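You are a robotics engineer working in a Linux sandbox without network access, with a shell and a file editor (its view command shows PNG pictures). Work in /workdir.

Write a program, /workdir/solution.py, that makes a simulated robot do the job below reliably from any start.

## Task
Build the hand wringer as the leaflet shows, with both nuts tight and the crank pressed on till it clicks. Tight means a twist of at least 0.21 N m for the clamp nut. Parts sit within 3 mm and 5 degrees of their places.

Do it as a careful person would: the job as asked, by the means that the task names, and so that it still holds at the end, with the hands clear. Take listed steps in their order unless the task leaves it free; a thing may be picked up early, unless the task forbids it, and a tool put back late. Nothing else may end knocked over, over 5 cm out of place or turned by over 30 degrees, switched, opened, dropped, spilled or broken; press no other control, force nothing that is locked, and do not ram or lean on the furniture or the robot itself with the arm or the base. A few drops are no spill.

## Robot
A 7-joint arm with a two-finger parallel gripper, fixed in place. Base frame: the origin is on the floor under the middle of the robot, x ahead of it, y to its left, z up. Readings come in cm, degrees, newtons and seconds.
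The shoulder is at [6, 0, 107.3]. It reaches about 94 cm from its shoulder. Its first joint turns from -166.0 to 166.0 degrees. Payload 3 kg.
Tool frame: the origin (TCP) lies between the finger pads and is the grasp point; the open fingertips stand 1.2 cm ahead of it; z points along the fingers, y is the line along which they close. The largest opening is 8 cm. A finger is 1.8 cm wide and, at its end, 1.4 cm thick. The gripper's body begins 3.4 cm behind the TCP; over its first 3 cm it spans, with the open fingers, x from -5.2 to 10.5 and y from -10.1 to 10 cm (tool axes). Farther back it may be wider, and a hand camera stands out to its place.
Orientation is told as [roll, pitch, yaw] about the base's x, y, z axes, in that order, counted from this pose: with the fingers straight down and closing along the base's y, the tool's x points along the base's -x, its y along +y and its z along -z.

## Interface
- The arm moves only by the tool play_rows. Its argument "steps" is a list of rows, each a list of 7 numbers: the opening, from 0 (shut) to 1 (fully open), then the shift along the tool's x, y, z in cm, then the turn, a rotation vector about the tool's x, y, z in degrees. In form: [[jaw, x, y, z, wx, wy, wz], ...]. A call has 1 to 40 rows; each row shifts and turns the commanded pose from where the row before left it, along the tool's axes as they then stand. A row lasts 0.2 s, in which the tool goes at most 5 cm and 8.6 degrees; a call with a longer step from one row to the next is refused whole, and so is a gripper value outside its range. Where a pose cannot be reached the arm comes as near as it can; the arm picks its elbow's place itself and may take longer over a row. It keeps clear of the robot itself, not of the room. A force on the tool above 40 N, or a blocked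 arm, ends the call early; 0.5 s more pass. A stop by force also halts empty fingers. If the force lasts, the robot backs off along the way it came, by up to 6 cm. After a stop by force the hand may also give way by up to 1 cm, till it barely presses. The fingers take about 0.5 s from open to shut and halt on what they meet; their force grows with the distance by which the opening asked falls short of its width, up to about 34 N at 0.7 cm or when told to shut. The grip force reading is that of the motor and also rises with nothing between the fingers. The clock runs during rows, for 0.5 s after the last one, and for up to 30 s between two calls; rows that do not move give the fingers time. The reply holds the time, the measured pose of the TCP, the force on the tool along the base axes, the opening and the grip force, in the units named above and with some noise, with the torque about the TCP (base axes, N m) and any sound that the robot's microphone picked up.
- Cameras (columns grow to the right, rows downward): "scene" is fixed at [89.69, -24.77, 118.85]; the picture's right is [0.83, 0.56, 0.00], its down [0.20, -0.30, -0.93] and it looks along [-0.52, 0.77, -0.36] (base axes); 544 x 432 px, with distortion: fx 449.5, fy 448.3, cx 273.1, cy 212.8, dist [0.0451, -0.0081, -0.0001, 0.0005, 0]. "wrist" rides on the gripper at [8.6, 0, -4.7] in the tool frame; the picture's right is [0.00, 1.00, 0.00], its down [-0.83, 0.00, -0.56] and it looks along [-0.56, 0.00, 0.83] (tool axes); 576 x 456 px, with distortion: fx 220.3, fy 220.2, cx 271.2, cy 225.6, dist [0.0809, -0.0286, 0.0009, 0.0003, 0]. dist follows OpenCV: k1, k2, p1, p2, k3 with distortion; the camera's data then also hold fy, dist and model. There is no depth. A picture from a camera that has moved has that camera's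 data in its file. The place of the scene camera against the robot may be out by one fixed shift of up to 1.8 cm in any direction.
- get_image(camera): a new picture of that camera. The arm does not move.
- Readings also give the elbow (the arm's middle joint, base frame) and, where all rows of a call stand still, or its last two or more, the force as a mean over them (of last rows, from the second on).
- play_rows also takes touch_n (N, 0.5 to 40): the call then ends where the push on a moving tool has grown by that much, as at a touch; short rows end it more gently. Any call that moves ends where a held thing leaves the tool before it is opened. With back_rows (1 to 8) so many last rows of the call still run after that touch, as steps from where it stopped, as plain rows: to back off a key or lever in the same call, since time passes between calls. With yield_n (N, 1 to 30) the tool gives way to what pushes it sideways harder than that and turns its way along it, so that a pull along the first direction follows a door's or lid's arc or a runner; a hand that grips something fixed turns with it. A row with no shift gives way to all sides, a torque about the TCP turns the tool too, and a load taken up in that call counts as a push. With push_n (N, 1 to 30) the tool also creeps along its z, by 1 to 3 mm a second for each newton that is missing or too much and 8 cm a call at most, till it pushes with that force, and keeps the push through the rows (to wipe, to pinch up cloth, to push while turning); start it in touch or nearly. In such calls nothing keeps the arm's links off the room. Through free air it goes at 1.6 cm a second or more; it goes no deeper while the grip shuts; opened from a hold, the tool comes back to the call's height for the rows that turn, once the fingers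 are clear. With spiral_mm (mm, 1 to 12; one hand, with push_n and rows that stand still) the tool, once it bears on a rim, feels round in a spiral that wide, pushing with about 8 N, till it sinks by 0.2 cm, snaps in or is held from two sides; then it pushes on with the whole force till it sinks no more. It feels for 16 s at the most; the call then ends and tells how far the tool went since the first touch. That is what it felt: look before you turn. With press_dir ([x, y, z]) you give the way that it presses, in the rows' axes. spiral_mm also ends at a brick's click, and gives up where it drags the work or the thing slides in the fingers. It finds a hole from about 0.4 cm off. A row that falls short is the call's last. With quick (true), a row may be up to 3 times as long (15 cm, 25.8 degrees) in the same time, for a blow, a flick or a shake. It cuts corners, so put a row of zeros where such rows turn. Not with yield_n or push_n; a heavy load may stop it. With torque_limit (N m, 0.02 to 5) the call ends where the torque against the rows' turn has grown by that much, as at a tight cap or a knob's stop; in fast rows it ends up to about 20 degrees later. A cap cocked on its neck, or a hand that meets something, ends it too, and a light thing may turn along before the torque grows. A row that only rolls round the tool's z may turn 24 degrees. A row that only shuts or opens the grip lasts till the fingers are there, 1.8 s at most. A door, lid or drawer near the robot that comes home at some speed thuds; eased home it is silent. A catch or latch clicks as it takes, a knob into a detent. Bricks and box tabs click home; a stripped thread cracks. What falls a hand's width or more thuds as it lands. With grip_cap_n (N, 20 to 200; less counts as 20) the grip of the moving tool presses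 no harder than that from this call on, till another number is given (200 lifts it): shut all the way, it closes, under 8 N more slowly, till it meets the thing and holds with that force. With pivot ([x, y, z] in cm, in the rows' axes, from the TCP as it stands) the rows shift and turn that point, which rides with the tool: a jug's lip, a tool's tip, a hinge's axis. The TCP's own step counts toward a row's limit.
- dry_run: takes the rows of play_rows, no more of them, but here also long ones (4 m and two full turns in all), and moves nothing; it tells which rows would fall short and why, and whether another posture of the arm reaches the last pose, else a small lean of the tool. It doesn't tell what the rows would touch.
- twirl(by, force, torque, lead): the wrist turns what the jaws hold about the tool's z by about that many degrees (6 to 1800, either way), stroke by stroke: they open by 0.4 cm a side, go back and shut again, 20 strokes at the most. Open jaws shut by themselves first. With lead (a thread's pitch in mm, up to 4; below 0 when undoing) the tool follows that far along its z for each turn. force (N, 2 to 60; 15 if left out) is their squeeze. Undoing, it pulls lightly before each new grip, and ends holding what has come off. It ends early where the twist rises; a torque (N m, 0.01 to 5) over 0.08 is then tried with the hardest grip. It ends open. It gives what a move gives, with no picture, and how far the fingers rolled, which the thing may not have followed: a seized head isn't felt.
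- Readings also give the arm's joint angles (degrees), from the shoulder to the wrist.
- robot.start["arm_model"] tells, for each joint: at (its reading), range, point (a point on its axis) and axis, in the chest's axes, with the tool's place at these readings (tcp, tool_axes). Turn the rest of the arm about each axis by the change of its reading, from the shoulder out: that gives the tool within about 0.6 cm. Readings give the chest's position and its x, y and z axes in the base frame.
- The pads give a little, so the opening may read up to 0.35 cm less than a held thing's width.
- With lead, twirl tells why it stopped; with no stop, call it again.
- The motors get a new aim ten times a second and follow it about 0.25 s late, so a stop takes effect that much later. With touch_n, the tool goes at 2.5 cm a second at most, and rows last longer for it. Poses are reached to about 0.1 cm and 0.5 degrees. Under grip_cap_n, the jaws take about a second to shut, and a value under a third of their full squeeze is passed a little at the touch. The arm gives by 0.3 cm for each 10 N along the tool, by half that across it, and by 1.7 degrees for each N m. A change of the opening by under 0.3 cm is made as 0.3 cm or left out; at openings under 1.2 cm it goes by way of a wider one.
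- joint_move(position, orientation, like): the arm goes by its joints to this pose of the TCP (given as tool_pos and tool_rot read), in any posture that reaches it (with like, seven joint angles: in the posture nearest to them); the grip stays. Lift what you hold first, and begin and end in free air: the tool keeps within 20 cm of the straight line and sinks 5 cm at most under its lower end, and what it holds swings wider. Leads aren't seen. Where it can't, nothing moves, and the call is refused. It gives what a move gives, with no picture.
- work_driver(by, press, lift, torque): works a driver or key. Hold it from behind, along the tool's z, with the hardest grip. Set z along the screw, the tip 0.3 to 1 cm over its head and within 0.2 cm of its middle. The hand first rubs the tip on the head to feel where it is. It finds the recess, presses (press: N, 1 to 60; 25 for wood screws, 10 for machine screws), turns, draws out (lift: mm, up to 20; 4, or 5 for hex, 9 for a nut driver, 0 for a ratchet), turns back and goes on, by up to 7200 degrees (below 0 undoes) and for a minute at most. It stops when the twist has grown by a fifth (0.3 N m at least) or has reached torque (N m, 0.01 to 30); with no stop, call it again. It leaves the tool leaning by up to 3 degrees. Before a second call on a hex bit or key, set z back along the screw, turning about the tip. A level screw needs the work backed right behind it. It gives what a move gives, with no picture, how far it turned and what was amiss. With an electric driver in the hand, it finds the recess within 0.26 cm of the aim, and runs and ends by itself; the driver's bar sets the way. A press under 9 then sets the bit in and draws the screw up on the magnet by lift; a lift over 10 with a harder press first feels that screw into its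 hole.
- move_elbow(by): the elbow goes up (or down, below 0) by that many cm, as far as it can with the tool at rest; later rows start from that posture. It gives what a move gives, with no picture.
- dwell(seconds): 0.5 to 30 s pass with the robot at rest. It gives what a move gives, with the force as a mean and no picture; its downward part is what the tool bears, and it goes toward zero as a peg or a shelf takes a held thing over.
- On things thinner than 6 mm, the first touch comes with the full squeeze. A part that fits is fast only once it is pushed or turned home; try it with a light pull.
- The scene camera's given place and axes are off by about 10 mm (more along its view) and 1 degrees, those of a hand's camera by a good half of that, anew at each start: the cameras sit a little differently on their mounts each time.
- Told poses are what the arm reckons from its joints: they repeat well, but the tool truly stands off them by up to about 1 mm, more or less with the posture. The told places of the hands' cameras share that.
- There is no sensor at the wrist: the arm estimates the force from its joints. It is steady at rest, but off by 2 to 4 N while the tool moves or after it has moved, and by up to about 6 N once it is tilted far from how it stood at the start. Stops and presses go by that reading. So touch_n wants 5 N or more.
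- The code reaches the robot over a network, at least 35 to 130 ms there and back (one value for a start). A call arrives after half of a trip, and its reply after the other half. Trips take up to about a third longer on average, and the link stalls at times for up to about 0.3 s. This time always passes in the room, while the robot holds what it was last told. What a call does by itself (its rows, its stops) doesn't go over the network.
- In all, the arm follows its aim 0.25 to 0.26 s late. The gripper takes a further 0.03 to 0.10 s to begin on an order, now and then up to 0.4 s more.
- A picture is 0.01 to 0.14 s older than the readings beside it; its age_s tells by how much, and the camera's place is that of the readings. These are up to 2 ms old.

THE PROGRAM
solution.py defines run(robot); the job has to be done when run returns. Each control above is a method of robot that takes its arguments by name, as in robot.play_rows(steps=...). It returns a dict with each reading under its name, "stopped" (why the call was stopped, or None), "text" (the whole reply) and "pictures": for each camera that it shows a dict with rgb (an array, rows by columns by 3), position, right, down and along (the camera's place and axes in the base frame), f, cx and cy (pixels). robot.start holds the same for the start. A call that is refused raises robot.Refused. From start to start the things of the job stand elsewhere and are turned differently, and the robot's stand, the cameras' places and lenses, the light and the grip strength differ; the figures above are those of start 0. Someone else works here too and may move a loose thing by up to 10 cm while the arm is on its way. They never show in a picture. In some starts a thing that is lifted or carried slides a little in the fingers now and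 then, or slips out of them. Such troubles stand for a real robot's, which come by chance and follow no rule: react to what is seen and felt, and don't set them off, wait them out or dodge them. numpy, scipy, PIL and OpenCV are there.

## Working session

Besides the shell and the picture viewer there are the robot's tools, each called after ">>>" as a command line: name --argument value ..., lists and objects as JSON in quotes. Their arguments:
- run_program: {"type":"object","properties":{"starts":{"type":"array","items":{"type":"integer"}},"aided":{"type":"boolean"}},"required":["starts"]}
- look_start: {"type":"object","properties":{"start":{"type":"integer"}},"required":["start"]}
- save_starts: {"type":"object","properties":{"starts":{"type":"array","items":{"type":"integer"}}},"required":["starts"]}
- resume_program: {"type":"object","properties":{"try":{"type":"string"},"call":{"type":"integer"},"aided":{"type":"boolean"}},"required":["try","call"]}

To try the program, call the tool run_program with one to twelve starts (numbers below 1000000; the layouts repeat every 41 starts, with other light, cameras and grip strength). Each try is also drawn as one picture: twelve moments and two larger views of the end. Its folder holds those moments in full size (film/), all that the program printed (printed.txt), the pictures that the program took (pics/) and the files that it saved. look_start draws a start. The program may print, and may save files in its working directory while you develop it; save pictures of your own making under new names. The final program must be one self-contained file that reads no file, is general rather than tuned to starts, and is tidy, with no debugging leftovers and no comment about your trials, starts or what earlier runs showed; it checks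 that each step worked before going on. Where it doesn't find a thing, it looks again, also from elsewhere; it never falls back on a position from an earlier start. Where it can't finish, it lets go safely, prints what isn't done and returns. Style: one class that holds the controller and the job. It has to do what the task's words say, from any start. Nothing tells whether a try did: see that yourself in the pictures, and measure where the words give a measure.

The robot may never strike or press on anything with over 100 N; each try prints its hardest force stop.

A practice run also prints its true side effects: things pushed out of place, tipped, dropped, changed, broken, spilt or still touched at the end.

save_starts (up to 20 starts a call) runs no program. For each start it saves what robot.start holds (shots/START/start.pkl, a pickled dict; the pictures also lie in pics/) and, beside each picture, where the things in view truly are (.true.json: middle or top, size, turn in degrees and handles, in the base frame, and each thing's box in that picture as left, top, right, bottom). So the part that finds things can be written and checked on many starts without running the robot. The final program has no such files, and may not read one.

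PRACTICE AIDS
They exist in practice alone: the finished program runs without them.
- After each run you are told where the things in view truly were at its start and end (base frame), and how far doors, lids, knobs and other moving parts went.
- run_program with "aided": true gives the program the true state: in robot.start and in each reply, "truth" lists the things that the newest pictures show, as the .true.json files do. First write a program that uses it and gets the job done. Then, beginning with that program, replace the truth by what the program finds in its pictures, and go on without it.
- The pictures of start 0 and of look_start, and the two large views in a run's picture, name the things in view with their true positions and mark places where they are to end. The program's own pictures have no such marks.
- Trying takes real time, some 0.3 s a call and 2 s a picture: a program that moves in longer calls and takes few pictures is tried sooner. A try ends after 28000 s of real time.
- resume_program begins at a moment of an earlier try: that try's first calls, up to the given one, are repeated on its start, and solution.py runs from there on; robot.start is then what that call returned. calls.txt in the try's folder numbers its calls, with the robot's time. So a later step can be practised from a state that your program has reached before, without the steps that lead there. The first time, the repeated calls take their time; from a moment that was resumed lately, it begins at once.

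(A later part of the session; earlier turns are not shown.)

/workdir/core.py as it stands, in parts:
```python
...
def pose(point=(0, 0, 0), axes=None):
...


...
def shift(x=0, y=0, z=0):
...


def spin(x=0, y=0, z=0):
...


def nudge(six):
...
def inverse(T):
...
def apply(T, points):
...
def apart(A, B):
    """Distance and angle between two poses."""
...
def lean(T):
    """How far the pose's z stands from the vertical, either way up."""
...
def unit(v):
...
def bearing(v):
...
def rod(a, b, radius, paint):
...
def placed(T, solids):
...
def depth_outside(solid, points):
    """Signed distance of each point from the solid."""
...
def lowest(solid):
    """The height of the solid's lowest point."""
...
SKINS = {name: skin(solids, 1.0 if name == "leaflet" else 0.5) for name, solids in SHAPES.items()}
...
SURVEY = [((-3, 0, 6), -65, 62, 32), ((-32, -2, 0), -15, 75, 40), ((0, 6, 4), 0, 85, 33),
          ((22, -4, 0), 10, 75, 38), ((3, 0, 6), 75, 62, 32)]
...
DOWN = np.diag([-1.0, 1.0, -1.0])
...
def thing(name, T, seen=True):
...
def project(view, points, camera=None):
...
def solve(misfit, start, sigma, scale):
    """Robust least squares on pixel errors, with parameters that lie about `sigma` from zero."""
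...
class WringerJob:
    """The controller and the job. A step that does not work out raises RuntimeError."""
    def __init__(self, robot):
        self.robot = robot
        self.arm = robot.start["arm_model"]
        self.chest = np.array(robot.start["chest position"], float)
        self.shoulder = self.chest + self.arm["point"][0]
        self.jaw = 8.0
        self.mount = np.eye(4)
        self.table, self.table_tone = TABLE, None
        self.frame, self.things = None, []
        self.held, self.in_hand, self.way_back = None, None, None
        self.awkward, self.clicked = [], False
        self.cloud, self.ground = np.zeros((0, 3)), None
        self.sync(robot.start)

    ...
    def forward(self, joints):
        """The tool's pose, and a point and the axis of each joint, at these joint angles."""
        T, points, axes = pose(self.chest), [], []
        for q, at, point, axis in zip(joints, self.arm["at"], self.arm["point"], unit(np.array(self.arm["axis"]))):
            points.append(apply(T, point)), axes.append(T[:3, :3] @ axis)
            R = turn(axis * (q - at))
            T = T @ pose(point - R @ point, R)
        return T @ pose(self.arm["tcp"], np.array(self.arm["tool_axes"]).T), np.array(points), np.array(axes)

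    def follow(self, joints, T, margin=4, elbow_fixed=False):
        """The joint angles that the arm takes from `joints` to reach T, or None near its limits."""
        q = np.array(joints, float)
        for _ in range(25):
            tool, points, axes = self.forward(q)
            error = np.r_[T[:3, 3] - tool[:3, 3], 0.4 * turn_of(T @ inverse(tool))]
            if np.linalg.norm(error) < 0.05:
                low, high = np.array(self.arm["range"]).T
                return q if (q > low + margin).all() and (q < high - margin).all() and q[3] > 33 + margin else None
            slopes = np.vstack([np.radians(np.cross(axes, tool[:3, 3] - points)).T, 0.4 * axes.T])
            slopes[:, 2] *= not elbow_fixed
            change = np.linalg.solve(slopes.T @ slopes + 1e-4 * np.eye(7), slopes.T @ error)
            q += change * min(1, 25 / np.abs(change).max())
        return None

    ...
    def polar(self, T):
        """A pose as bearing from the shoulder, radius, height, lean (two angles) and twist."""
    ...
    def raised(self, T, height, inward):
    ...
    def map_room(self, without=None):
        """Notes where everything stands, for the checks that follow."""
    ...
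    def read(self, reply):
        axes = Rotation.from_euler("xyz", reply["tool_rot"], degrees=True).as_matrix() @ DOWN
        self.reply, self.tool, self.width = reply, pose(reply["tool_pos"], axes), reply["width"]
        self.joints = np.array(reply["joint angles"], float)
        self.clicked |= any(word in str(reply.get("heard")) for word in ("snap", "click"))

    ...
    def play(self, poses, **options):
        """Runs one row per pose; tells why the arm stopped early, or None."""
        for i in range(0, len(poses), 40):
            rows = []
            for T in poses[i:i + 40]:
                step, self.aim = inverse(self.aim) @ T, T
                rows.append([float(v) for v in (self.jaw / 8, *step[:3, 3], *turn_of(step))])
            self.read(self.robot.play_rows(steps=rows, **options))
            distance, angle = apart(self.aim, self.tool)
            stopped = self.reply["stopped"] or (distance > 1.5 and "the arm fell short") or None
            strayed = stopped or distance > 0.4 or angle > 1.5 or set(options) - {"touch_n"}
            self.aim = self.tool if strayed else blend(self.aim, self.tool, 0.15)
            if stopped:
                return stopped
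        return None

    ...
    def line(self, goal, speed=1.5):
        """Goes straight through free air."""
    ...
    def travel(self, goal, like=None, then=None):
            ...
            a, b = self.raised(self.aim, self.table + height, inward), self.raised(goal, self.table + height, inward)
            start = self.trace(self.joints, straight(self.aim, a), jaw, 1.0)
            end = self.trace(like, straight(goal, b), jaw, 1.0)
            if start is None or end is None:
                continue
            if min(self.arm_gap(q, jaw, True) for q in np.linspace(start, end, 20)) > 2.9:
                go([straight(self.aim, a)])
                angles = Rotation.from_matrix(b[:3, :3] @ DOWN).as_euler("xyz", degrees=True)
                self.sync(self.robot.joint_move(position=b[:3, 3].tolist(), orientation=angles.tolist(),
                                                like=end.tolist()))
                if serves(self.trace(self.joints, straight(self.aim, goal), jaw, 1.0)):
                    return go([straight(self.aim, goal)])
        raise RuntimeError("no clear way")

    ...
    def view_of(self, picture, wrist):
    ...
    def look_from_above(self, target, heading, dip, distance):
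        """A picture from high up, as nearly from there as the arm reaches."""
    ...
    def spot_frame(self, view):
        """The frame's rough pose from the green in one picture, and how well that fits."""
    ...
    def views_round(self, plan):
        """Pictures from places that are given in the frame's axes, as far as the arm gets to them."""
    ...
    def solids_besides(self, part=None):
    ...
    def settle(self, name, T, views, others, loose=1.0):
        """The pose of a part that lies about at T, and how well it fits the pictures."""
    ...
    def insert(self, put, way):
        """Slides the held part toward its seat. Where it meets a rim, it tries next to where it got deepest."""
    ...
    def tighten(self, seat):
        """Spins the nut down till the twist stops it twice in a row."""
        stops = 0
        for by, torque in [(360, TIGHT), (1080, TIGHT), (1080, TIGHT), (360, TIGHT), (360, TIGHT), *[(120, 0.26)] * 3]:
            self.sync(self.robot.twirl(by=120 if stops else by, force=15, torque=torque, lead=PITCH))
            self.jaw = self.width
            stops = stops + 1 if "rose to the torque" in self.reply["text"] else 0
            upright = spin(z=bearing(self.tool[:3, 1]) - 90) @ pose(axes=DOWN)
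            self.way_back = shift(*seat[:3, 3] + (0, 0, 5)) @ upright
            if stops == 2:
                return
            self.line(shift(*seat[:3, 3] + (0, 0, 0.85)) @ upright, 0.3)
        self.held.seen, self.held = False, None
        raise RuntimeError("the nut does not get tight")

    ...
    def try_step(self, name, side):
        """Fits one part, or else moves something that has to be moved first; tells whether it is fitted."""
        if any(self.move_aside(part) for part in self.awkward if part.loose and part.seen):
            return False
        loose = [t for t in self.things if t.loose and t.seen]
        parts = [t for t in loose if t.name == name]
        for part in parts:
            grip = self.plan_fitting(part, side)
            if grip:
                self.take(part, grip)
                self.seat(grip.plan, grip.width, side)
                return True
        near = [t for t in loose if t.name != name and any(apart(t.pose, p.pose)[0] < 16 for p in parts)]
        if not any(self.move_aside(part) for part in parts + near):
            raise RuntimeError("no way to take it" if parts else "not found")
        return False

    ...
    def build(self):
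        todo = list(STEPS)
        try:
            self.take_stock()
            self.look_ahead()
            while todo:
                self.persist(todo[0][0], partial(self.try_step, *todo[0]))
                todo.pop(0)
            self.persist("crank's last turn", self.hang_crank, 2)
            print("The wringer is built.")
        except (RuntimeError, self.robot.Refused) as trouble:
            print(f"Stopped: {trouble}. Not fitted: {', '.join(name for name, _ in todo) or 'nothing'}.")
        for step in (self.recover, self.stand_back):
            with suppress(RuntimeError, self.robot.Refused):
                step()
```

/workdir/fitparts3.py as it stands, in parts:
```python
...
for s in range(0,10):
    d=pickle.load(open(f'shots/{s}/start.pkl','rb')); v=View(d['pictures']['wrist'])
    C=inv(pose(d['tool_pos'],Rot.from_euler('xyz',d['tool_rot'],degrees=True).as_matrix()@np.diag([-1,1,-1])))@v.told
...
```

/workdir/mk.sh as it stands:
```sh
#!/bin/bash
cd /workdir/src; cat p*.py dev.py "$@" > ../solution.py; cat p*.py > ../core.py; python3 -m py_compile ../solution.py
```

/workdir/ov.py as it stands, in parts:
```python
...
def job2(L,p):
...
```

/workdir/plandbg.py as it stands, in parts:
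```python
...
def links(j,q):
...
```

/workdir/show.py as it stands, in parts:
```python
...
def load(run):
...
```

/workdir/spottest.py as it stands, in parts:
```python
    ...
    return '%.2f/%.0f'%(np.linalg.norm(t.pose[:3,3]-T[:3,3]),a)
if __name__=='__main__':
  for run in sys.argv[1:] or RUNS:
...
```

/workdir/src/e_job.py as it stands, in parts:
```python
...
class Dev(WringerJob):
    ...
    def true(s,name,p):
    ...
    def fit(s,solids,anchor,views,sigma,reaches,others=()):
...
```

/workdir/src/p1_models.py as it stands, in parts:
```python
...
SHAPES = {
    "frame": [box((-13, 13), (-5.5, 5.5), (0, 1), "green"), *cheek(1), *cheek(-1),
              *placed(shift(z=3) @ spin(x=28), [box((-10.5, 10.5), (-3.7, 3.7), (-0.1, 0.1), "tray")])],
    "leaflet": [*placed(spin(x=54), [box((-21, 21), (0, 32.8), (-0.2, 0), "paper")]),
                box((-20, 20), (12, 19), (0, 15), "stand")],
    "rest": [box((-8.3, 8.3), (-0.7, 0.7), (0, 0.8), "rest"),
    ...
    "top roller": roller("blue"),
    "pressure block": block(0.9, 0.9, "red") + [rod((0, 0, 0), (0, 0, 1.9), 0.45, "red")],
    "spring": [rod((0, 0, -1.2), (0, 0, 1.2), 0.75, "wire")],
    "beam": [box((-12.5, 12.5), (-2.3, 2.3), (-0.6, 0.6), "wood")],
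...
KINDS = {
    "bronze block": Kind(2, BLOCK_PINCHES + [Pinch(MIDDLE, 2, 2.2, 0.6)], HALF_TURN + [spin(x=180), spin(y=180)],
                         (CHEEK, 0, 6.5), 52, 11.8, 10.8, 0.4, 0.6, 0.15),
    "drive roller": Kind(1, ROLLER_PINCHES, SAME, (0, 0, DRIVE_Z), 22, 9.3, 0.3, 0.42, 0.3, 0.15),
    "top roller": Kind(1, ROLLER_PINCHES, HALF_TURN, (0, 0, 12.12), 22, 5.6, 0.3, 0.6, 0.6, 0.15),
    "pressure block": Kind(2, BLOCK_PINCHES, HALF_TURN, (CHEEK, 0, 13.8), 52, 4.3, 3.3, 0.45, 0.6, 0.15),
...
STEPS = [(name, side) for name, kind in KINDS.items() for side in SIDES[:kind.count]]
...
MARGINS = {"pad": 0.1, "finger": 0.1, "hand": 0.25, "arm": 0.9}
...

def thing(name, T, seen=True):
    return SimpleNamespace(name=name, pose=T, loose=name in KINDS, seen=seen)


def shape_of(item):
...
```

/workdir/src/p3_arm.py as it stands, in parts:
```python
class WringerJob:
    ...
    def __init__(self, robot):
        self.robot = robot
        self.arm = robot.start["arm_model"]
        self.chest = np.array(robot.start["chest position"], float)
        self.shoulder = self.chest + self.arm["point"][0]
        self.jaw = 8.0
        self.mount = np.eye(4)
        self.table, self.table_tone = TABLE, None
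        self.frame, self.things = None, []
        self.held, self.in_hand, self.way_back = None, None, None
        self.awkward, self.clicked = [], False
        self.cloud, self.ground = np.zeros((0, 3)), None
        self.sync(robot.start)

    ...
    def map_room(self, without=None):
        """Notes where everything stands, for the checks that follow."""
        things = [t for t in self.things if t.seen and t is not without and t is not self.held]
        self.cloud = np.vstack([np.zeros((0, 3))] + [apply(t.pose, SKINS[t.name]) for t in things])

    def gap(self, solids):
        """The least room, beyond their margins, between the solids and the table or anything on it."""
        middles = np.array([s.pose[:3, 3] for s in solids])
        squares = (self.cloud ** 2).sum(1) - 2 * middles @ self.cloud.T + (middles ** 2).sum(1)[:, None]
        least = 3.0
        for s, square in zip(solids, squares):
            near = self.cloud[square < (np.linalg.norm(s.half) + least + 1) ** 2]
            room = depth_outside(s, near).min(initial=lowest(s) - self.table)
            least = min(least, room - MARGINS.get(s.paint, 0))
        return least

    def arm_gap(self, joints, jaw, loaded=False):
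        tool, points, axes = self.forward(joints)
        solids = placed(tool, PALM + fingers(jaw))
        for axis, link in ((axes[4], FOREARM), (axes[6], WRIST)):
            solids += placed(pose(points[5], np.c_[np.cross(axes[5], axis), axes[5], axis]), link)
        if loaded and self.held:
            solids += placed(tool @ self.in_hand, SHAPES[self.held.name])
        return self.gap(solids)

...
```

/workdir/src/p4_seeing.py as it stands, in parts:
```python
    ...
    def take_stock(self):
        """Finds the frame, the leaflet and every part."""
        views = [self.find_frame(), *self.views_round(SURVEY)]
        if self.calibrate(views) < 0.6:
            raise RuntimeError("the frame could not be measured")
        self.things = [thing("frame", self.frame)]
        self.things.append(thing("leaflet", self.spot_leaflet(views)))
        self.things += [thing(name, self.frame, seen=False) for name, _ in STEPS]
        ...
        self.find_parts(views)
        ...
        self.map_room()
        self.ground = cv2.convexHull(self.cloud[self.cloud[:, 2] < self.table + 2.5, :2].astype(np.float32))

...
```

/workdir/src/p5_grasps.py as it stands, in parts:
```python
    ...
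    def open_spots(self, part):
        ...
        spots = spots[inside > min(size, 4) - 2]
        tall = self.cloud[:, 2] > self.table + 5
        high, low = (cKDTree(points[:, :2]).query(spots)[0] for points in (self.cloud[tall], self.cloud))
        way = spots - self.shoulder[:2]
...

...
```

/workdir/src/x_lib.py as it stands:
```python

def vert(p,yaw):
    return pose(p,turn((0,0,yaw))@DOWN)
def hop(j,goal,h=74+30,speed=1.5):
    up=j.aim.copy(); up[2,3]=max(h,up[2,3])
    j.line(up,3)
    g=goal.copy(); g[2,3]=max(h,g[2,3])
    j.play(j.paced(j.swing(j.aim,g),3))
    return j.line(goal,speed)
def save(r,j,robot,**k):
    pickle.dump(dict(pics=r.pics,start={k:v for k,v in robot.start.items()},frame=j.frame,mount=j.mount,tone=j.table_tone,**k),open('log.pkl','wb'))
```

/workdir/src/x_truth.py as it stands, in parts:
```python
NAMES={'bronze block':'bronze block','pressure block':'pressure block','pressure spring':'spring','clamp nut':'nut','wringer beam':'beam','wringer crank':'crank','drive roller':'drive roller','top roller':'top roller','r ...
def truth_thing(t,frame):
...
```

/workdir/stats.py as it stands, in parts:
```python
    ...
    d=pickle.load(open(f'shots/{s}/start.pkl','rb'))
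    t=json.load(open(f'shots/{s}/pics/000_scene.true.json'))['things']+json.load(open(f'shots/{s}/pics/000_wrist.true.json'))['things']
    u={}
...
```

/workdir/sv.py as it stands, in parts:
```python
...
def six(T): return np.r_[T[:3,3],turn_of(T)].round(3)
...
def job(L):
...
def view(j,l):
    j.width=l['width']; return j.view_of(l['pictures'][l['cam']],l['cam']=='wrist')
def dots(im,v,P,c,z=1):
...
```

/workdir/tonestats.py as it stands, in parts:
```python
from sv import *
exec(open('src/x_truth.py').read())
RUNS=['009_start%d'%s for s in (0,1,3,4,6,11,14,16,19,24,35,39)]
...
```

```bash
cd /workdir && cat > layouts.py <<'E'
from sv import *
import json,os
exec(open('src/x_truth.py').read())
out={}
for s in range(41):
    S=pickle.load(open(f'shots/{s}/start.pkl','rb'))
    ts=[]
    for f in glob.glob(f'shots/{s}/**/*.true.json',recursive=True):
        d=json.load(open(f)); ts+=d if isinstance(d,list) else d.get('things',d)
    for r in glob.glob(f'runs/*_start{s}/log.pkl'):
        L=pickle.load(open(r,'rb'))
        if L['start']['clock']<1:
            for p in L['pics'][:5]: ts+=p.get('truth') or []
    m=[]
    for t in ts:
        if not any(o['name']==t['name'] and np.linalg.norm(np.subtract(o['centre'],t['centre']))<1 for o in m): m.append(t)
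    class R: start=S
    j=WringerJob(R); g,sc=j.spot_frame(j.view_of(S['pictures']['scene'],False))
    yaw=45*round(bearing(g[:3,0])/45); p=apply(spin(z=-yaw-90),g[:3,3]); q=5*np.round(p/5); q[2]=74
    F=spin(z=yaw+90)@shift(*q)@spin(z=-90)
    print(s,len(m),'%.2f'%sc,yaw,p[:2].round(1),end=' | ')
    S={k:v for k,v in S.items() if k!='pictures'}
    out[s]=(S,F,m)
pickle.dump(out,open('layouts.pkl','wb'))
E
python3 layouts.py; echo; grep -B4 -A3 "^\[45 120\]   hold" runs/028_start*/log.txt | cut -c1-170;  grep -B4 -A8 "^\[106 272\]   hold" runs/028_start*/log.txt | cut -c1-170
```

```text
runs/028_start5/log.txt-[38 105] STEP bronze block call 38
runs/028_start5/log.txt-[38 105] take bronze block [-12.2 -16.2   1.1] lean 0 w 1.9 jaw 3.2 q3 0 plan_seating cpu 35
runs/028_start5/log.txt-[40 112]   fit settle 1 [ 0.1  -0.19 -0.   -0.    0.    0.65] q0.90
runs/028_start5/log.txt-[45 120]   fit check_hold 1 [-0.09  0.03  0.02  0.11  0.88  0.03] q0.89
runs/028_start5/log.txt:[45 120]   hold w 1.81 truth-est (tool) [-0.32 -0.04 -0.02] tilt0
runs/028_start5/log.txt-[47 125]   fit check_hold 1 [-0.1   0.02  0.04  0.01  0.74  0.02] q0.89
runs/028_start5/log.txt-[47 125]   hold w 1.81 truth-est (tool) [-0.29  0.05 -0.04] tilt0
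runs/028_start5/log.txt-[50 132]   touch 6 at [-10.97  -0.07  18.09] F [ 1.  -2.3 -0.9]
runs/028_start5/log.txt-[97 249] STEP pressure block call 97
runs/028_start5/log.txt-[97 249] take pressure block [17.5  8.   0.9] lean 7 w 1.9 jaw 3.9 q3 66 plan_seating cpu 44
runs/028_start5/log.txt-[101 264]   fit settle 1 [ 0.15  0.02 -0.    0.    0.    0.12] q0.81
runs/028_start5/log.txt-[106 272]   fit check_hold 1 [ 0.02  0.04  0.19  0.29  7.16 -0.08] q0.70
runs/028_start5/log.txt:[106 272]   hold w 1.81 truth-est (tool) [ 0.11 -0.03 -0.21] tilt0
runs/028_start5/log.txt-[108 279]   fit check_hold 1 [ 0.01 -0.01 -0.02 -0.03  2.32 -0.03] q0.72
runs/028_start5/log.txt-[108 279]   hold w 1.81 truth-est (tool) [-0.18 -0.05 -0.23] tilt7
runs/028_start5/log.txt-[111 288]   touch 6 at [11.01 -0.02 17.08] F [1.6 3.3 1.7]
runs/028_start5/log.txt-[114 292]   painted 238 0.69
runs/028_start5/log.txt-[114 292]   seated truth-seat [ 0.09  0.18 -0.  ] tilt1
runs/028_start5/log.txt-[114 292] STEP pressure block call 114
runs/028_start5/log.txt-[114 292] take pressure block [-20.  -20.7   0.9] lean 0 w 1.9 jaw 3.9 q3 0 plan_seating cpu 46
runs/028_start5/log.txt-[118 305]   fit settle 1 [0. 0. 0. 0. 0. 0.] q0.00Traceback (most recent call last):
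  File "/workdir/layouts.py", line 11, in <module>
    L=pickle.load(open(r,'rb'))
EOFError: Ran out of input
```

```bash
cd /workdir && sed -i "s/        L=pickle.load(open(r,'rb'))/        if not os.path.getsize(r): continue\n        L=pickle.load(open(r,'rb'))/" layouts.py && (python3 layouts.py > /tmp/lay.txt 2>&1 &) ; python3 - <<'E'
p='src/p1_models.py'; s=open(p).read()
s=s.replace('''+ [rod((0, 0, 0), (0, 0, 1.9), 0.45, "red")],''','''+ [rod((0, 0, 0), (0, 0, z), r, "red")
                                                for z, r in ((1.72, 0.45), (1.9, 0.3))],''')
s=s.replace('''[rod((0, 0, -1.2), (0, 0, 1.2), 0.75, "wire")]''','''[rod((0, 0, -0.97), (0, 0, 0.97), 0.73, "wire"), rod((0, 0, -1.2), (0, 0, 1.2), 0.02, "axis")]''')
open(p,'w').write(s)
E
./mk.sh x_lib.py x_truth.py e_job.py; cat > holdtest.py <<'E'
import sys; sys.path.insert(0,'/workdir')
from ov import *
import collections
res=collections.defaultdict(list)
for run in sys.argv[1:]:
    L=load(run)
    for i,p in enumerate(L['pics']):
        if p['name'][-1]!='check_hold': continue
        j=job2(L,p); v=view(j,p)
        if 'take' in p['name']: nominal=p['in_hand']
        held=min((t for t in j.things if t.name==p['held'] and t.loose),key=lambda t:apart(t.pose,v.tool)[0]) if 'take' in p['name'] else held
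        oth=[s for t in j.things if t.seen and not(t.name==held.name and apart(t.pose,held.pose)[0]<.01) for s in shape_of(t)]
        T=v.tool@nominal; S=placed(T,SHAPES[p['held']])
        m,q=j.fit(S,v.tool,[v],(0.3, 0.06, 0.3, 1, 4, 0.5),(14,9,5,3),oth)
        m0,q0=j.fit(S,v.tool,[v],[1e-3]*6,(3,),oth)
        d,a=apart(m@T,T)
        res[p['held']].append((run[-3:],p['n'],d,a,q,q0))
for k,r in res.items():
    A=np.array([x[2:] for x in r]); print(k,len(r),'d',np.percentile(A[:,0],[50,90,100]).round(2),'a',np.percentile(A[:,1],[50,90,100]).round(1),'q',np.percentile(A[:,2],[0,50]).round(2),'q-q0',np.percentile(A[:,2]-A[:,3],[50,90,100]).round(2))
    for x in r:
        if x[4]-x[5]>.15 and max(x[2],x[3]/20)>.15: print('    ',x[:2],np.round(x[2:],2))
E
python3 holdtest.py 027_start3 028_start2 028_start5 028_start7 028_start8 028_start9 028_start10; cat /tmp/lay.txt
```

```text
bronze block 34 d [0.1  0.14 0.22] a [0.8 1.3 1.5] q [0.72 0.88] q-q0 [0.15 0.27 0.33]
     ('rt9', 42) [0.18 0.49 0.85 0.67]
drive roller 10 d [0.04 0.06 0.07] a [0.2 0.8 0.9] q [0.12 0.28] q-q0 [0.03 0.07 0.07]
top roller 10 d [0.09 0.11 0.11] a [0.2 0.3 0.3] q [0.9  0.97] q-q0 [0.29 0.67 0.68]
pressure block 16 d [0.1  0.15 0.18] a [0.9 2.4 4.5] q [0.67 0.74] q-q0 [0.09 0.31 0.37]
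     ('rt5', 106) [0.17 4.48 0.78 0.42]
     ('rt5', 108) [0.18 2.71 0.73 0.48]
spring 20 d [0.18 0.4  0.55] a [0.6 1.5 2.1] q [0.1  0.46] q-q0 [0.19 0.33 0.44]
     ('rt3', 172) [0.55 2.09 0.51 0.33]
     ('rt3', 175) [0.44 1.3  0.41 0.19]
     ('rt3', 192) [0.25 1.64 0.64 0.33]
     ('rt5', 157) [0.18 0.84 0.48 0.2 ]
     ('rt5', 170) [0.33 0.31 0.68 0.47]
     ('rt5', 288) [0.36 0.69 0.62 0.18]
     ('rt5', 301) [0.27 0.47 0.76 0.61]
     ('rt5', 303) [0.19 1.43 0.44 0.22]
     ('rt7', 137) [0.17 0.39 0.45 0.11]
     ('rt9', 145) [0.17 1.11 0.47 0.27]
     ('rt9', 162) [0.39 0.73 0.42 0.25]
beam 8 d [0.1  0.12 0.13] a [0.2 1.1 2.5] q [0.52 0.83] q-q0 [0.02 0.14 0.17]
nut 18 d [0.09 0.21 0.23] a [1.4 1.8 8.9] q [0.36 0.74] q-q0 [0.07 0.35 0.4 ]
     ('rt3', 222) [0.1  8.87 0.36 0.18]
     ('rt5', 366) [0.17 1.03 0.72 0.39]
     ('rt5', 368) [0.23 1.78 0.74 0.34]
crank 12 d [0.15 0.25 0.25] a [0.9 1.1 1.1] q [0.65 0.77] q-q0 [0.14 0.44 0.48]
     ('rt3', 323) [0.16 0.91 0.72 0.28]
     ('rt9', 259) [0.24 0.94 0.89 0.52]
     ('rt9', 264) [0.21 0.97 0.82 0.43]
     ('rt9', 267) [0.25 0.71 0.88 0.4 ]
     ('rt9', 280) [0.23 0.52 0.77 0.62]
Traceback (most recent call last):
  File "/workdir/layouts.py", line 12, in <module>
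    L=pickle.load(open(r,'rb'))
EOFError: Ran out of input
```

```bash
cd /workdir && sed -i "s/        if not os.path.getsize(r): continue/        if os.path.getsize(r)<1000: continue/; s/        L=pickle.load(open(r,'rb'))/        try: L=pickle.load(open(r,'rb'))\n        except EOFError: continue/" layouts.py && (python3 layouts.py > /tmp/lay.txt 2>&1 &) ; cat > picktest.py <<'E'
import sys; sys.path.insert(0,'/workdir')
from ov import *
exec(open('src/x_truth.py').read())
import collections
res=collections.defaultdict(list)
for run in sys.argv[1:]:
    L=load(run); P=L['pics']
    for i,p in enumerate(P[:-1]):
        if p['name'][-1]!='take' or P[i+1]['name'][-1]!='check_hold': continue
        name=P[i+1]['held']
        if name not in ('spring','nut','bronze block','pressure block'): continue
        j=job2(L,p); v=view(j,p)
        part=min((t for t in j.things if t.name==name and t.loose),key=lambda t:apart(t.pose,v.tool)[0])
        tr=min((t for t in p['truth'] if NAMES.get(t['name'])==name),key=lambda t:np.linalg.norm(t['centre']-part.pose[:3,3]))
        c=np.array(tr['centre']); oth=j.solids_besides(part)
        T,q=j.settle(name,part.pose,[v],oth,.3)
        sv_=[view(j,x) for x in P[:6]]
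        T2,q2=j.settle(name,T,[v]+sv_,oth,.3)
        e=lambda T:((c-T[:3,3])@v.tool[:3,:3])[:2]
        res[name].append(np.r_[e(part.pose),e(T),e(T2),q])
for k,r in res.items():
    A=np.array(r); print(k,len(A),'mean',A.mean(0).round(2),'std',A.std(0).round(2))
    if k=='spring': print(A.round(2))
E
python3 picktest.py 027_start3 028_start2 028_start5 028_start7 028_start8 028_start9 028_start10; cat /tmp/lay.txt
```

```text
bronze block 13 mean [-0.02 -0.03 -0.08 -0.01 -0.05 -0.01  0.89] std [0.1  0.09 0.11 0.05 0.11 0.06 0.01]
pressure block 8 mean [ 0.07 -0.   -0.01 -0.01  0.02 -0.01  0.87] std [0.09 0.07 0.08 0.05 0.07 0.05 0.04]
spring 9 mean [ 0.03 -0.09 -0.02 -0.06 -0.03 -0.06  0.71] std [0.09 0.16 0.11 0.07 0.09 0.08 0.06]
[[ 0.16 -0.3   0.   -0.11  0.01 -0.11  0.73]
 [ 0.03  0.09  0.06 -0.03  0.06 -0.02  0.84]
 [-0.14 -0.31 -0.2  -0.15 -0.18 -0.18  0.72]
 [-0.05 -0.24 -0.13 -0.11 -0.12 -0.11  0.68]
 [ 0.01 -0.14 -0.12 -0.14 -0.12 -0.14  0.72]
 [ 0.01 -0.07 -0.08  0.05 -0.06  0.03  0.59]
 [ 0.03  0.09  0.04  0.01  0.02  0.01  0.69]
 [ 0.06  0.1   0.11 -0.02  0.06  0.06  0.65]
 [ 0.14 -0.    0.12 -0.04  0.11 -0.03  0.73]]
nut 9 mean [-0.01 -0.05 -0.09 -0.01 -0.07 -0.02  0.7 ] std [0.05 0.19 0.07 0.06 0.06 0.06 0.14]
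0 14 0.90 -45 [70.8  6. ] | 1 14 0.84 -45 [68.8  3.3] | 2 14 0.85 -45 [62.  16.9] | Traceback (most recent call last):
  File "/workdir/layouts.py", line 14, in <module>
    if L['start']['clock']<1:
       ~^^^^^^^^^
TypeError: list indices must be integers or slices, not str
```

```bash
cd /workdir && ls shots/0 shots/0/*/ && python3 -c "
import json,glob
f=glob.glob('shots/0/**/*scene*.true.json',recursive=True)[0]; d=json.load(open(f)); print(type(d)); print(str(d)[:700])"
```

```text
shots/0:
pics
start.pkl

shots/0/pics/:
000_scene.json
000_scene.png
000_scene.true.json
000_wrist.json
000_wrist.png
000_wrist.true.json
<class 'dict'>
{'time_s': 0.0, 'things': [{'name': 'drive roller', 'centre': [35.8, 46.6, 76.7], 'size': [3.8, 3.8, 26.2], 'yaw': -127.0, 'tilt': 90, 'foot_top_z': [74.6, 78.8], 'box': [233, 214, 276, 270]}, {'name': 'top roller', 'centre': [31.2, 42.1, 76.7], 'size': [3.8, 3.8, 24.4], 'yaw': -127.0, 'tilt': 90, 'foot_top_z': [74.6, 78.8], 'box': [206, 218, 244, 272]}, {'name': 'bronze block', 'centre': [12.5, 55.7, 75.1], 'size': [1.9, 3.0, 2.2], 'yaw': -146.0, 'tilt': 0, 'foot_top_z': [74.0, 76.2], 'box': [197, 207, 206, 218]}, {'name': 'pressure block', 'centre': [41.9, 70.9, 75.4], 'size': [1.9, 3.0, 2.8], 'yaw': -85.0, 'tilt': 0, 'foot_top_z': [74.0, 76.8], 'box': [323, 211, 330, 223]}, {'name': 'pres
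```

```bash
cd /workdir && cat > layouts.py <<'E'
from sv import *
import json,os
exec(open('src/x_truth.py').read())
out={}
for s in range(41):
    S=pickle.load(open(f'shots/{s}/start.pkl','rb'))
    sc=json.load(open(f'shots/{s}/pics/000_scene.true.json'))['things']
    ts=sc+json.load(open(f'shots/{s}/pics/000_wrist.true.json'))['things']
    for r in glob.glob(f'runs/*_start{s}/log.pkl'):
        try:
            L=pickle.load(open(r,'rb'))
            if L['start']['clock']<1:
                for p in L['pics'][:5]: ts=ts+(p.get('truth') or [])
        except Exception: pass
    m=[]
    for t in ts:
        if not any(o['name']==t['name'] and np.linalg.norm(np.subtract(o['centre'],t['centre']))<1 for o in m): m.append(t)
    class R: start=S
    j=WringerJob(R); v=j.view_of(S['pictures']['scene'],False)
    small=[t for t in sc if max(t['size'])<9]
    P=np.array([t['centre'] for t in small]); U=np.array([[(t['box'][0]+t['box'][2])/2,(t['box'][1]+t['box'][3])/2] for t in small])
    x=np.zeros(6)
    for _ in range(2): x=solve(lambda z:(project(v,P,v.told@nudge(z))-U).ravel(),x,[1.2]*3+[1]*3,.6)
    v.pose=v.told@nudge(x)
    g,q=j.spot_frame(v); g=j.fit(placed(g,SHAPES['frame']),g,[v],(2,2,.01,.01,.01,5),(6,4,2))[0]@g
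    yaw=45*round(bearing(g[:3,0])/45); p=apply(spin(z=-yaw-90),g[:3,3]); q=5*np.round(p/5); q[2]=74
    F=spin(z=yaw+90)@shift(*q)@spin(z=-90)
    print(s,len(m),yaw,p[:2].round(1),end=' | ',flush=True)
    S={k:v for k,v in S.items() if k!='pictures'}
    out[s]=(S,F,m)
pickle.dump(out,open('layouts.pkl','wb'))
E
python3 layouts.py
```

```text
0 14 -45 [70.   5.2] | 1 14 -45 [70.1  5.1] | 2 14 -45 [60.1 15.2] | 3 22 -90 [60.  10.1] | 4 14 -90 [75.  15.1] | 5 14 -45 [55.  10.1] | 6 14 -45 [55.3  0.1] | Traceback (most recent call last):
  File "/workdir/layouts.py", line 21, in <module>
    P=np.array([t['centre'] for t in small]); U=np.array([[(t['box'][0]+t['box'][2])/2,(t['box'][1]+t['box'][3])/2] for t in small])
                                                            ~^^^^^^^
KeyError: 'box'
```

```bash
cd /workdir && python3 - <<'E'
s=open('layouts.py').read()
s=s.replace("if max(t['size'])<9]","if max(t['size'])<9 and 'box' in t]")
s=s.replace("for o in m): m.append(t)","for o in m) and sum(o['name']==t['name'] for o in m)<(KINDS[NAMES[t['name']]].count if NAMES[t['name']] in KINDS else 1): m.append(t)")
open('layouts.py','w').write(s)
E
python3 layouts.py
```

```text
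0 14 -45 [70.   5.2] | 1 14 -45 [70.1  5.1] | 2 14 -45 [60.1 15.2] | 3 14 -90 [60.  10.1] | 4 14 -90 [75.  15.1] | 5 14 -45 [55.  10.1] | 6 14 -45 [55.3  0.1] | 7 14 -45 [60.2  9.6] | 8 14 -45 [60.2  5.4] | 9 14 -45 [65.  10.2] | 10 14 -45 [65.2  5.2] | 11 14 -90 [60.1 34.4] | 12 13 -90 [60.3  9.5] | 13 12 -90 [55.1  5.2] | 14 14 -45 [70.2 14.6] | 15 12 -45 [65.3  9.7] | 16 14 -45 [60.1 10.3] | 17 12 -45 [70.3 10.4] | 18 13 -90 [75.   0.3] | 19 14 -135 [55.1 10.3] | 20 12 -45 [55.  20.3] | 21 12 -45 [55.  15.2] | 22 13 -45 [ 60.  -14.7] | 23 12 -45 [60.4 -5.3] | 24 14 -45 [65.1 15.2] | 25 13 -90 [65.  10.1] | 26 13 -135 [64.9  5.1] | 27 13 -90 [60.2  0.3] | 28 13 -90 [64.9  5.3] | 29 12 -90 [70.2 10.3] | 30 12 -45 [ 60.2 -14.8] | 31 12 -45 [70.1  5.2] | 32 12 -45 [65.1  0.2] | 33 13 -90 [65.3 10.4] | 34 13 -90 [60.2 10.4] | 35 14 -45 [60.2  9.6] | 36 12 -45 [60.  10.2] | 37 12 -90 [60.2 10.2] | 38 12 -135 [65.   5.2] | 39 14 0 [ 60.2 -24.7] | 40 13 -135 [70.2  5.2] | 
```

```bash
cd /workdir; cat > /tmp/m.py <<'E'
import sys; sys.path.insert(0,'/workdir')
from sv import *
exec(open('src/x_truth.py').read())
D=pickle.load(open('layouts.pkl','rb')); lf=[]
for s,(S,F,m) in D.items():
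    have=[NAMES[t['name']] for t in m]
    need=[n for n,_ in STEPS]+['rest','leaflet']
    for h in have: need.remove(h)
    if need: print(s,need,end='; ')
    for t in m:
        if 'leaflet' in t['name']: lf.append(six(inverse(F)@truth_thing(t,F).pose)[[0,1,5]].round())
print(); print(np.array(lf).T)
E
python3 /tmp/m.py
```

```text
12 ['leaflet']; 13 ['rest', 'leaflet']; 15 ['rest', 'leaflet']; 17 ['rest', 'leaflet']; 18 ['leaflet']; 20 ['rest', 'leaflet']; 21 ['rest', 'leaflet']; 22 ['leaflet']; 23 ['rest', 'leaflet']; 25 ['leaflet']; 26 ['leaflet']; 27 ['leaflet']; 28 ['leaflet']; 29 ['rest', 'leaflet']; 30 ['rest', 'leaflet']; 31 ['rest', 'leaflet']; 32 ['rest', 'leaflet']; 33 ['leaflet']; 34 ['leaflet']; 36 ['rest', 'leaflet']; 37 ['rest', 'leaflet']; 38 ['rest', 'leaflet']; 40 ['leaflet']; 
[[ -2.  -5.  -3.   2.  -8.   4.   6.  -3.  -2.   5.  -9. -10.  -7.   1.  11.  -1.  -2.  -7.]
 [ 19.  15.  19.  18.  19.  18.  19.  20.  20.  20.  15.  19.  19.  17.  18.  20.  17.  17.]
 [ 10. -12.   6.   6.  -4.   1.  13. -18.  -1.  16.  -3. -17.  -8.  -1.  -3. -11.  -5.  -1.]]
```

```bash
cd /workdir && cat > kin.py <<'E'
"""offline kinematic rehearsal: true layout, no pictures, no contact"""
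import os; os.environ['OMP_NUM_THREADS']=os.environ['OPENBLAS_NUM_THREADS']='1'
from sv import *
import time,traceback
cv2.setNumThreads(1)
exec(open('src/x_truth.py').read())
D=pickle.load(open('layouts.pkl','rb'))
class Bot:
    class Refused(Exception): pass
    def __init__(s,S): s.start=S
    def reply(s,T,q,**k):
        return {'tool_pos':T[:3,3],'tool_rot':Rotation.from_matrix(T[:3,:3]@DOWN).as_euler('xyz',degrees=True),'width':s.job.width,'joint angles':q,'stopped':None,'text':'rose to the torque',**k}
    def joint_move(s,position,orientation,like):
        T=pose(position,Rotation.from_euler('xyz',orientation,degrees=True).as_matrix()@DOWN); s.job.jm+=1
        q=s.job.follow(like,T,0)
        if q is None: raise s.Refused('joint_move')
        return s.reply(T,q)
    def twirl(s,by,**k):
        T=s.job.tool; q=s.job.joints
        for a in np.linspace(0,np.random.uniform(-60,60),6):
            q2=s.job.follow(q,T@spin(z=a))
            if q2 is not None: q,T2=q2,T@spin(z=a)
        return s.reply(T2,q)
class Kin(WringerJob):
    def __init__(s,n,verbose=False):
        S,F,m=D[n]; b=Bot(S); b.job=s; super().__init__(b); s.n=n; s.F=F; s.m=m; s.jm=0; s.ev=[]; s.v=verbose; s.gripw=None; s.rows=0
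    def note(s,x):
        s.ev.append(x)
        if s.v: print(x,flush=True)
    def xy(s,T): return '(%.0f,%.0f)r%.0f'%(*apply(inverse(s.frame),T[:3,3])[:2],s.polar(T)[1])
    def play(s,poses,**k):
        for T in poses:
            q=s.follow(s.joints,T,0); s.rows+=1
            if q is None:
                s.note('!SHORT@'+traceback.extract_stack()[-3].name); return 'the arm fell short'
            s.joints,s.tool,s.aim=q,T,T
        s.width=s.jaw if s.jaw>0 or s.gripw is None else s.gripw-.08
        s.clicked=True
    def look(s,camera='wrist'): return True
    def settle(s,name,T,*a): return T,1
    def notice_changes(s,v): return False
    def check_hold(s): pass
    def search(s): pass
    def confirm(s,part,side):
        spot=apply(inverse(s.frame),part.pose[:3,3])
        if part.name in('bronze block',): next(s.views_round([(spot,h,62,24) for h in (55*side,-55*side,0)]))
    def take(s,part,grip):
        s.gripw=grip.width
        s.note('%s%s%s'%(part.name[:3],'' if lean(grip.tool)<20 and abs(grip.joints[2])<20 else '[l%.0f e%.0f]'%(lean(grip.tool),grip.joints[2]),'' if grip.plan.func.__name__=='plan_seating' else '>'+s.xy(part.pose)))
        super().take(part,grip)
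    def hang_crank(s):
        c=next(t for t in s.things if t.name=='crank'); T=c.pose; super().hang_crank()
        if c.pose is T: s.note('!nohang')
        return True
    def take_stock(s):
        s.line(s.raised(s.aim,s.table+36,0),3); s.frame=F=s.F
        s.look_from_above(F[:3,3],bearing(F[:3,3]-s.shoulder),68,44)
        k=len(list(s.views_round(SURVEY)))
        if k<5: s.note('!views%d'%k)
        s.things=[thing('frame',F)]+[truth_thing(t,F) for t in s.m]; have=[t.name for t in s.things]
        if 'rest' not in have:
            a,b=(t for t in s.things if t.name.endswith('roller'))
            s.things.append(thing('rest',pose((*(a.pose+b.pose)[:2,3]/2,74),a.pose[:3,:3])))
        if 'leaflet' not in have:
            ys=[(apply(inverse(F)@t.pose,SKINS[t.name])) for t in s.things if t.loose]; P=np.vstack(ys); P=P[abs(P[:,0])<22]
            s.things.append(thing('leaflet',F@shift(0,max(17.5,P[:,1].max()+2.5))))
        s.map_room(); s.ground=cv2.convexHull(s.cloud[s.cloud[:,2]<76.5,:2].astype(np.float32))
    def persist(s,what,action,tries=10):
        def act():
            try: return action()
            except (RuntimeError,s.robot.Refused) as e:
                st=[f.name for f in traceback.extract_tb(e.__traceback__)]
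                s.note('!%s@%s'%(str(e).replace(' ','_'),st[-2] if st[-1] in('travel','line') else st[-1]))
                if 'no way to take' in str(e):
                    s.note(' '.join(s.xy(t.pose) for t in s.things if t.name==what and t.loose))
                    pickle.dump({k:v for k,v in s.__dict__.items() if k!='robot'},open('/tmp/stuck%d.pkl'%s.n,'wb'))
                    raise KeyboardInterrupt
                raise
        super().persist(what,act,6)
def one(n,verbose=False):
    import io,contextlib
    np.random.seed(n); t=time.process_time(); j=Kin(n,verbose); f=io.StringIO()
    try:
        with contextlib.redirect_stdout(sys.stdout if verbose else f): j.build()
    except KeyboardInterrupt: pass
    except Exception: j.note(traceback.format_exc())
    ok='is built' in f.getvalue()
    return '%2d %s %3.0fs jm%d %s'%(n,'ok  ' if ok else 'FAIL',time.process_time()-t,j.jm,' '.join(e for e in j.ev if len(e)>3))
if __name__=='__main__':
    from multiprocessing import Pool
    ns=[int(a) for a in sys.argv[1:]] or range(41)
    with Pool(2) as p:
        for r in p.imap(one,ns): print(r,flush=True)
E
python3 - <<'E'
p='src/p3_arm.py'; s=open(p).read()
a=s.index('        T, points, axes = pose(self.chest), [], []'); b=s.index('    def follow(')
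s=s[:a]+'''        angles = np.radians(np.subtract(joints, self.arm["at"]))[:, None, None]
        chain = [pose(self.chest)]
        for T in np.eye(4) + np.sin(angles) * self.twists + (1 - np.cos(angles)) * (self.twists @ self.twists):
            chain.append(chain[-1] @ T)
        points, axes = (np.array(chain[:7])[:, :3] @ self.hinges).transpose(2, 0, 1)
        return chain[7] @ self.flange, points, axes

'''+s[b:]
s=s.replace('''        self.jaw = 8.0
''','''        points, axes = np.array(self.arm["point"], float), unit(np.array(self.arm["axis"], float))
        self.hinges = np.dstack([np.c_[points, np.ones(7)], np.c_[axes, np.zeros(7)]])
        self.twists = np.array([np.r_[np.c_[np.cross(np.eye(3), a), np.cross(p, a)], np.zeros((1, 4))]
                                for p, a in zip(points, axes)])
        self.flange = pose(self.arm["tcp"], np.array(self.arm["tool_axes"]).T)
        self.jaw = 8.0
''',1)
s=s.replace("chain = [pose","links = [pose").replace("chain.append(chain[-1] @ T)","links.append(links[-1] @ T)").replace("np.array(chain[:7])","np.array(links[:7])").replace("chain[7]","links[7]")
open(p,'w').write(s)
E
cp core.py /tmp/core_old.py; ./mk.sh x_lib.py x_truth.py e_job.py; python3 - <<'E'
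import sys; sys.path.insert(0,'/tmp')
from kin import *
import core_old
j=Kin(3); o=core_old.WringerJob(j.robot); q=[10,20,30,100,20,50,-30]
print([np.abs(a-b).max() for a,b in zip(j.forward(q),o.forward(q))]); print(np.array(j.arm['range']).T)
import cProfile,pstats
cProfile.run("print(one(9))",'/tmp/prof'); pstats.Stats('/tmp/prof').sort_stats('cumtime').print_stats(22)
E
```

```text
[np.float64(4.142464149481384e-12), np.float64(3.666400516522117e-12), np.float64(5.873079800267078e-14)]
[[-164.  -99. -164.    6. -164.  -33. -209.]
 [ 164.   99.  164.  174.  164.  179.  119.]]
 9 ok    74s jm7 bro[l0 e34] bro[l7 e-62]>(-19,12)r80 pre[l14 e-32] !no_clear_way@carry
Thu Dec 31 00:17:23 2026    /tmp/prof

         22827465 function calls (22823338 primitive calls) in 74.084 seconds

   Ordered by: cumulative time
   List reduced from 337 to 22 due to restriction <22>

   ncalls  tottime  percall  cumtime  percall filename:lineno(function)
        1    0.000    0.000   74.233   74.233 {built-in method builtins.exec}
        1    0.000    0.000   74.233   74.233 <string>:1(<module>)
        1    0.000    0.000   74.233   74.233 /workdir/kin.py:80(one)
        1    0.000    0.000   74.231   74.231 /workdir/core.py:1430(build)
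       29    0.026    0.001   56.917    1.963 /workdir/core.py:1056(plan_pick)
     2008    0.066    0.000   53.729    0.027 /workdir/core.py:1040(reach)
    15056   31.273    0.002   53.378    0.004 /workdir/core.py:619(gap)
       27    0.000    0.000   50.067    1.854 /workdir/core.py:1154(plan_fitting)
      933    0.203    0.000   49.759    0.053 /workdir/core.py:639(trace)
    11898    1.439    0.000   49.095    0.004 /workdir/core.py:630(arm_gap)
       13    0.000    0.000   43.369    3.336 /workdir/kin.py:68(persist)
       13    0.000    0.000   43.369    3.336 /workdir/core.py:1346(persist)
       15    0.000    0.000   42.582    2.839 /workdir/kin.py:69(act)
      725    0.002    0.000   42.479    0.059 {built-in method builtins.next}
       14    0.000    0.000   42.354    3.025 /workdir/core.py:1381(try_step)
      817    0.004    0.000   42.047    0.051 /workdir/core.py:1066(<genexpr>)
     2594    0.012    0.000   42.043    0.016 /workdir/core.py:1065(<genexpr>)
  335/319    0.002    0.000   32.449    0.102 {built-in method builtins.any}
        1    0.000    0.000   30.506   30.506 /workdir/core.py:1371(look_ahead)
      764    0.006    0.000   29.529    0.039 /workdir/core.py:1052(<genexpr>)
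       41    0.007    0.000   14.718    0.359 /workdir/core.py:713(travel)
   320559    4.402    0.000   12.026    0.000 /workdir/core.py:128(depth_outside)
```

```bash
cd /workdir && python3 - <<'E'
p='src/p3_arm.py'; s=open(p).read()
a=s.index('        things = [t for t in self.things if t.seen and t is not without'); b=s.index('    def arm_gap(')
s=s[:a]+'''        things = [t for t in self.things if t.seen and t is not without and t is not self.held]
        self.cloud = cloud_of(tuple((t.name, tuple(t.pose.flat)) for t in things))

    def gap(self, solids):
        """The least room, beyond their margins, between the solids and the table or anything on it."""
        margins = np.array([MARGINS.get(s.paint, 0) for s in solids])
        middles = np.array([s.pose[:3, 3] for s in solids])
        sizes = np.linalg.norm([s.half for s in solids], axis=1) + margins
        least = min([3.0] + [lowest(solids[i]) - self.table - margins[i]
                             for i in np.flatnonzero(middles[:, 2] - sizes < self.table + 3)])
        bounds = self.cloud.query(middles, distance_upper_bound=sizes.max() + 3)[0] - sizes
        for i in np.argsort(bounds):
            if bounds[i] < least:
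                near = self.cloud.data[self.cloud.query_ball_point(middles[i], sizes[i] + least, return_sorted=False)]
                least = depth_outside(solids[i], near).min(initial=least + margins[i]) - margins[i]
        return least

'''+s[b:]
s=s.replace("self.cloud, self.ground = np.zeros((0, 3)), None","self.cloud, self.ground = cloud_of(()), None")
open(p,'w').write(s)
p='src/p1_models.py'; s=open(p).read()
s=s.replace('''def thing(''','''@lru_cache(8)
def cloud_of(places):
    """A search tree of the points on the things with these names and flattened poses."""
    return cKDTree(np.vstack([np.zeros((1, 3))] + [apply(np.reshape(T, (4, 4)), SKINS[name]) for name, T in places]))


def thing(''')
open(p,'w').write(s)
p='src/p4_seeing.py'; s=open(p).read()
s=s.replace("self.ground = cv2.convexHull(self.cloud[self.cloud[:, 2] < self.table + 2.5, :2].astype(np.float32))","""points = self.cloud.data[1:]
        self.ground = cv2.convexHull(points[points[:, 2] < self.table + 2.5, :2].astype(np.float32))""")
open(p,'w').write(s)
p='src/p5_grasps.py'; s=open(p).read()
s=s.replace('''        tall = self.cloud[:, 2] > self.table + 5
        high, low = (cKDTree(points[:, :2]).query(spots)[0] for points in (self.cloud[tall], self.cloud))''','''        points = self.cloud.data
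        high, low = (cKDTree(points[points[:, 2] > self.table + z, :2]).query(spots)[0] for z in (5, -1))''')
open(p,'w').write(s)
s=open('kin.py').read()
s=s.replace("s.ground=cv2.convexHull(s.cloud[s.cloud[:,2]<76.5,:2]","P=s.cloud.data[1:]; s.ground=cv2.convexHull(P[P[:,2]<76.5,:2]")
open('kin.py','w').write(s)
E
./mk.sh x_lib.py x_truth.py e_job.py; python3 - <<'E'
from kin import *
import cProfile,pstats
cProfile.run("print(one(9))",'/tmp/prof'); pstats.Stats('/tmp/prof').sort_stats('tottime').print_stats(12)
E
```

```text
 9 ok    22s jm7 bro[l0 e34] bro[l7 e-62]>(-19,12)r80 pre[l14 e-32] !no_clear_way@carry
Thu Dec 31 00:18:06 2026    /tmp/prof

         13439343 function calls (13438388 primitive calls) in 21.617 seconds

   Ordered by: internal time
   List reduced from 384 to 12 due to restriction <12>

   ncalls  tottime  percall  cumtime  percall filename:lineno(function)
    15056    4.140    0.000    7.558    0.001 /workdir/core.py:625(gap)
   335334    1.537    0.000    1.537    0.000 {method 'reduce' of 'numpy.ufunc' objects}
    49069    1.433    0.000    1.970    0.000 /workdir/core.py:567(forward)
   127914    1.377    0.000    1.377    0.000 {Rodrigues}
    14604    1.035    0.000    6.802    0.000 /workdir/core.py:576(follow)
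    33992    0.726    0.000    2.170    0.000 /workdir/core.py:128(depth_outside)
    47208    0.577    0.000    0.769    0.000 /workdir/core.py:107(placed)
```

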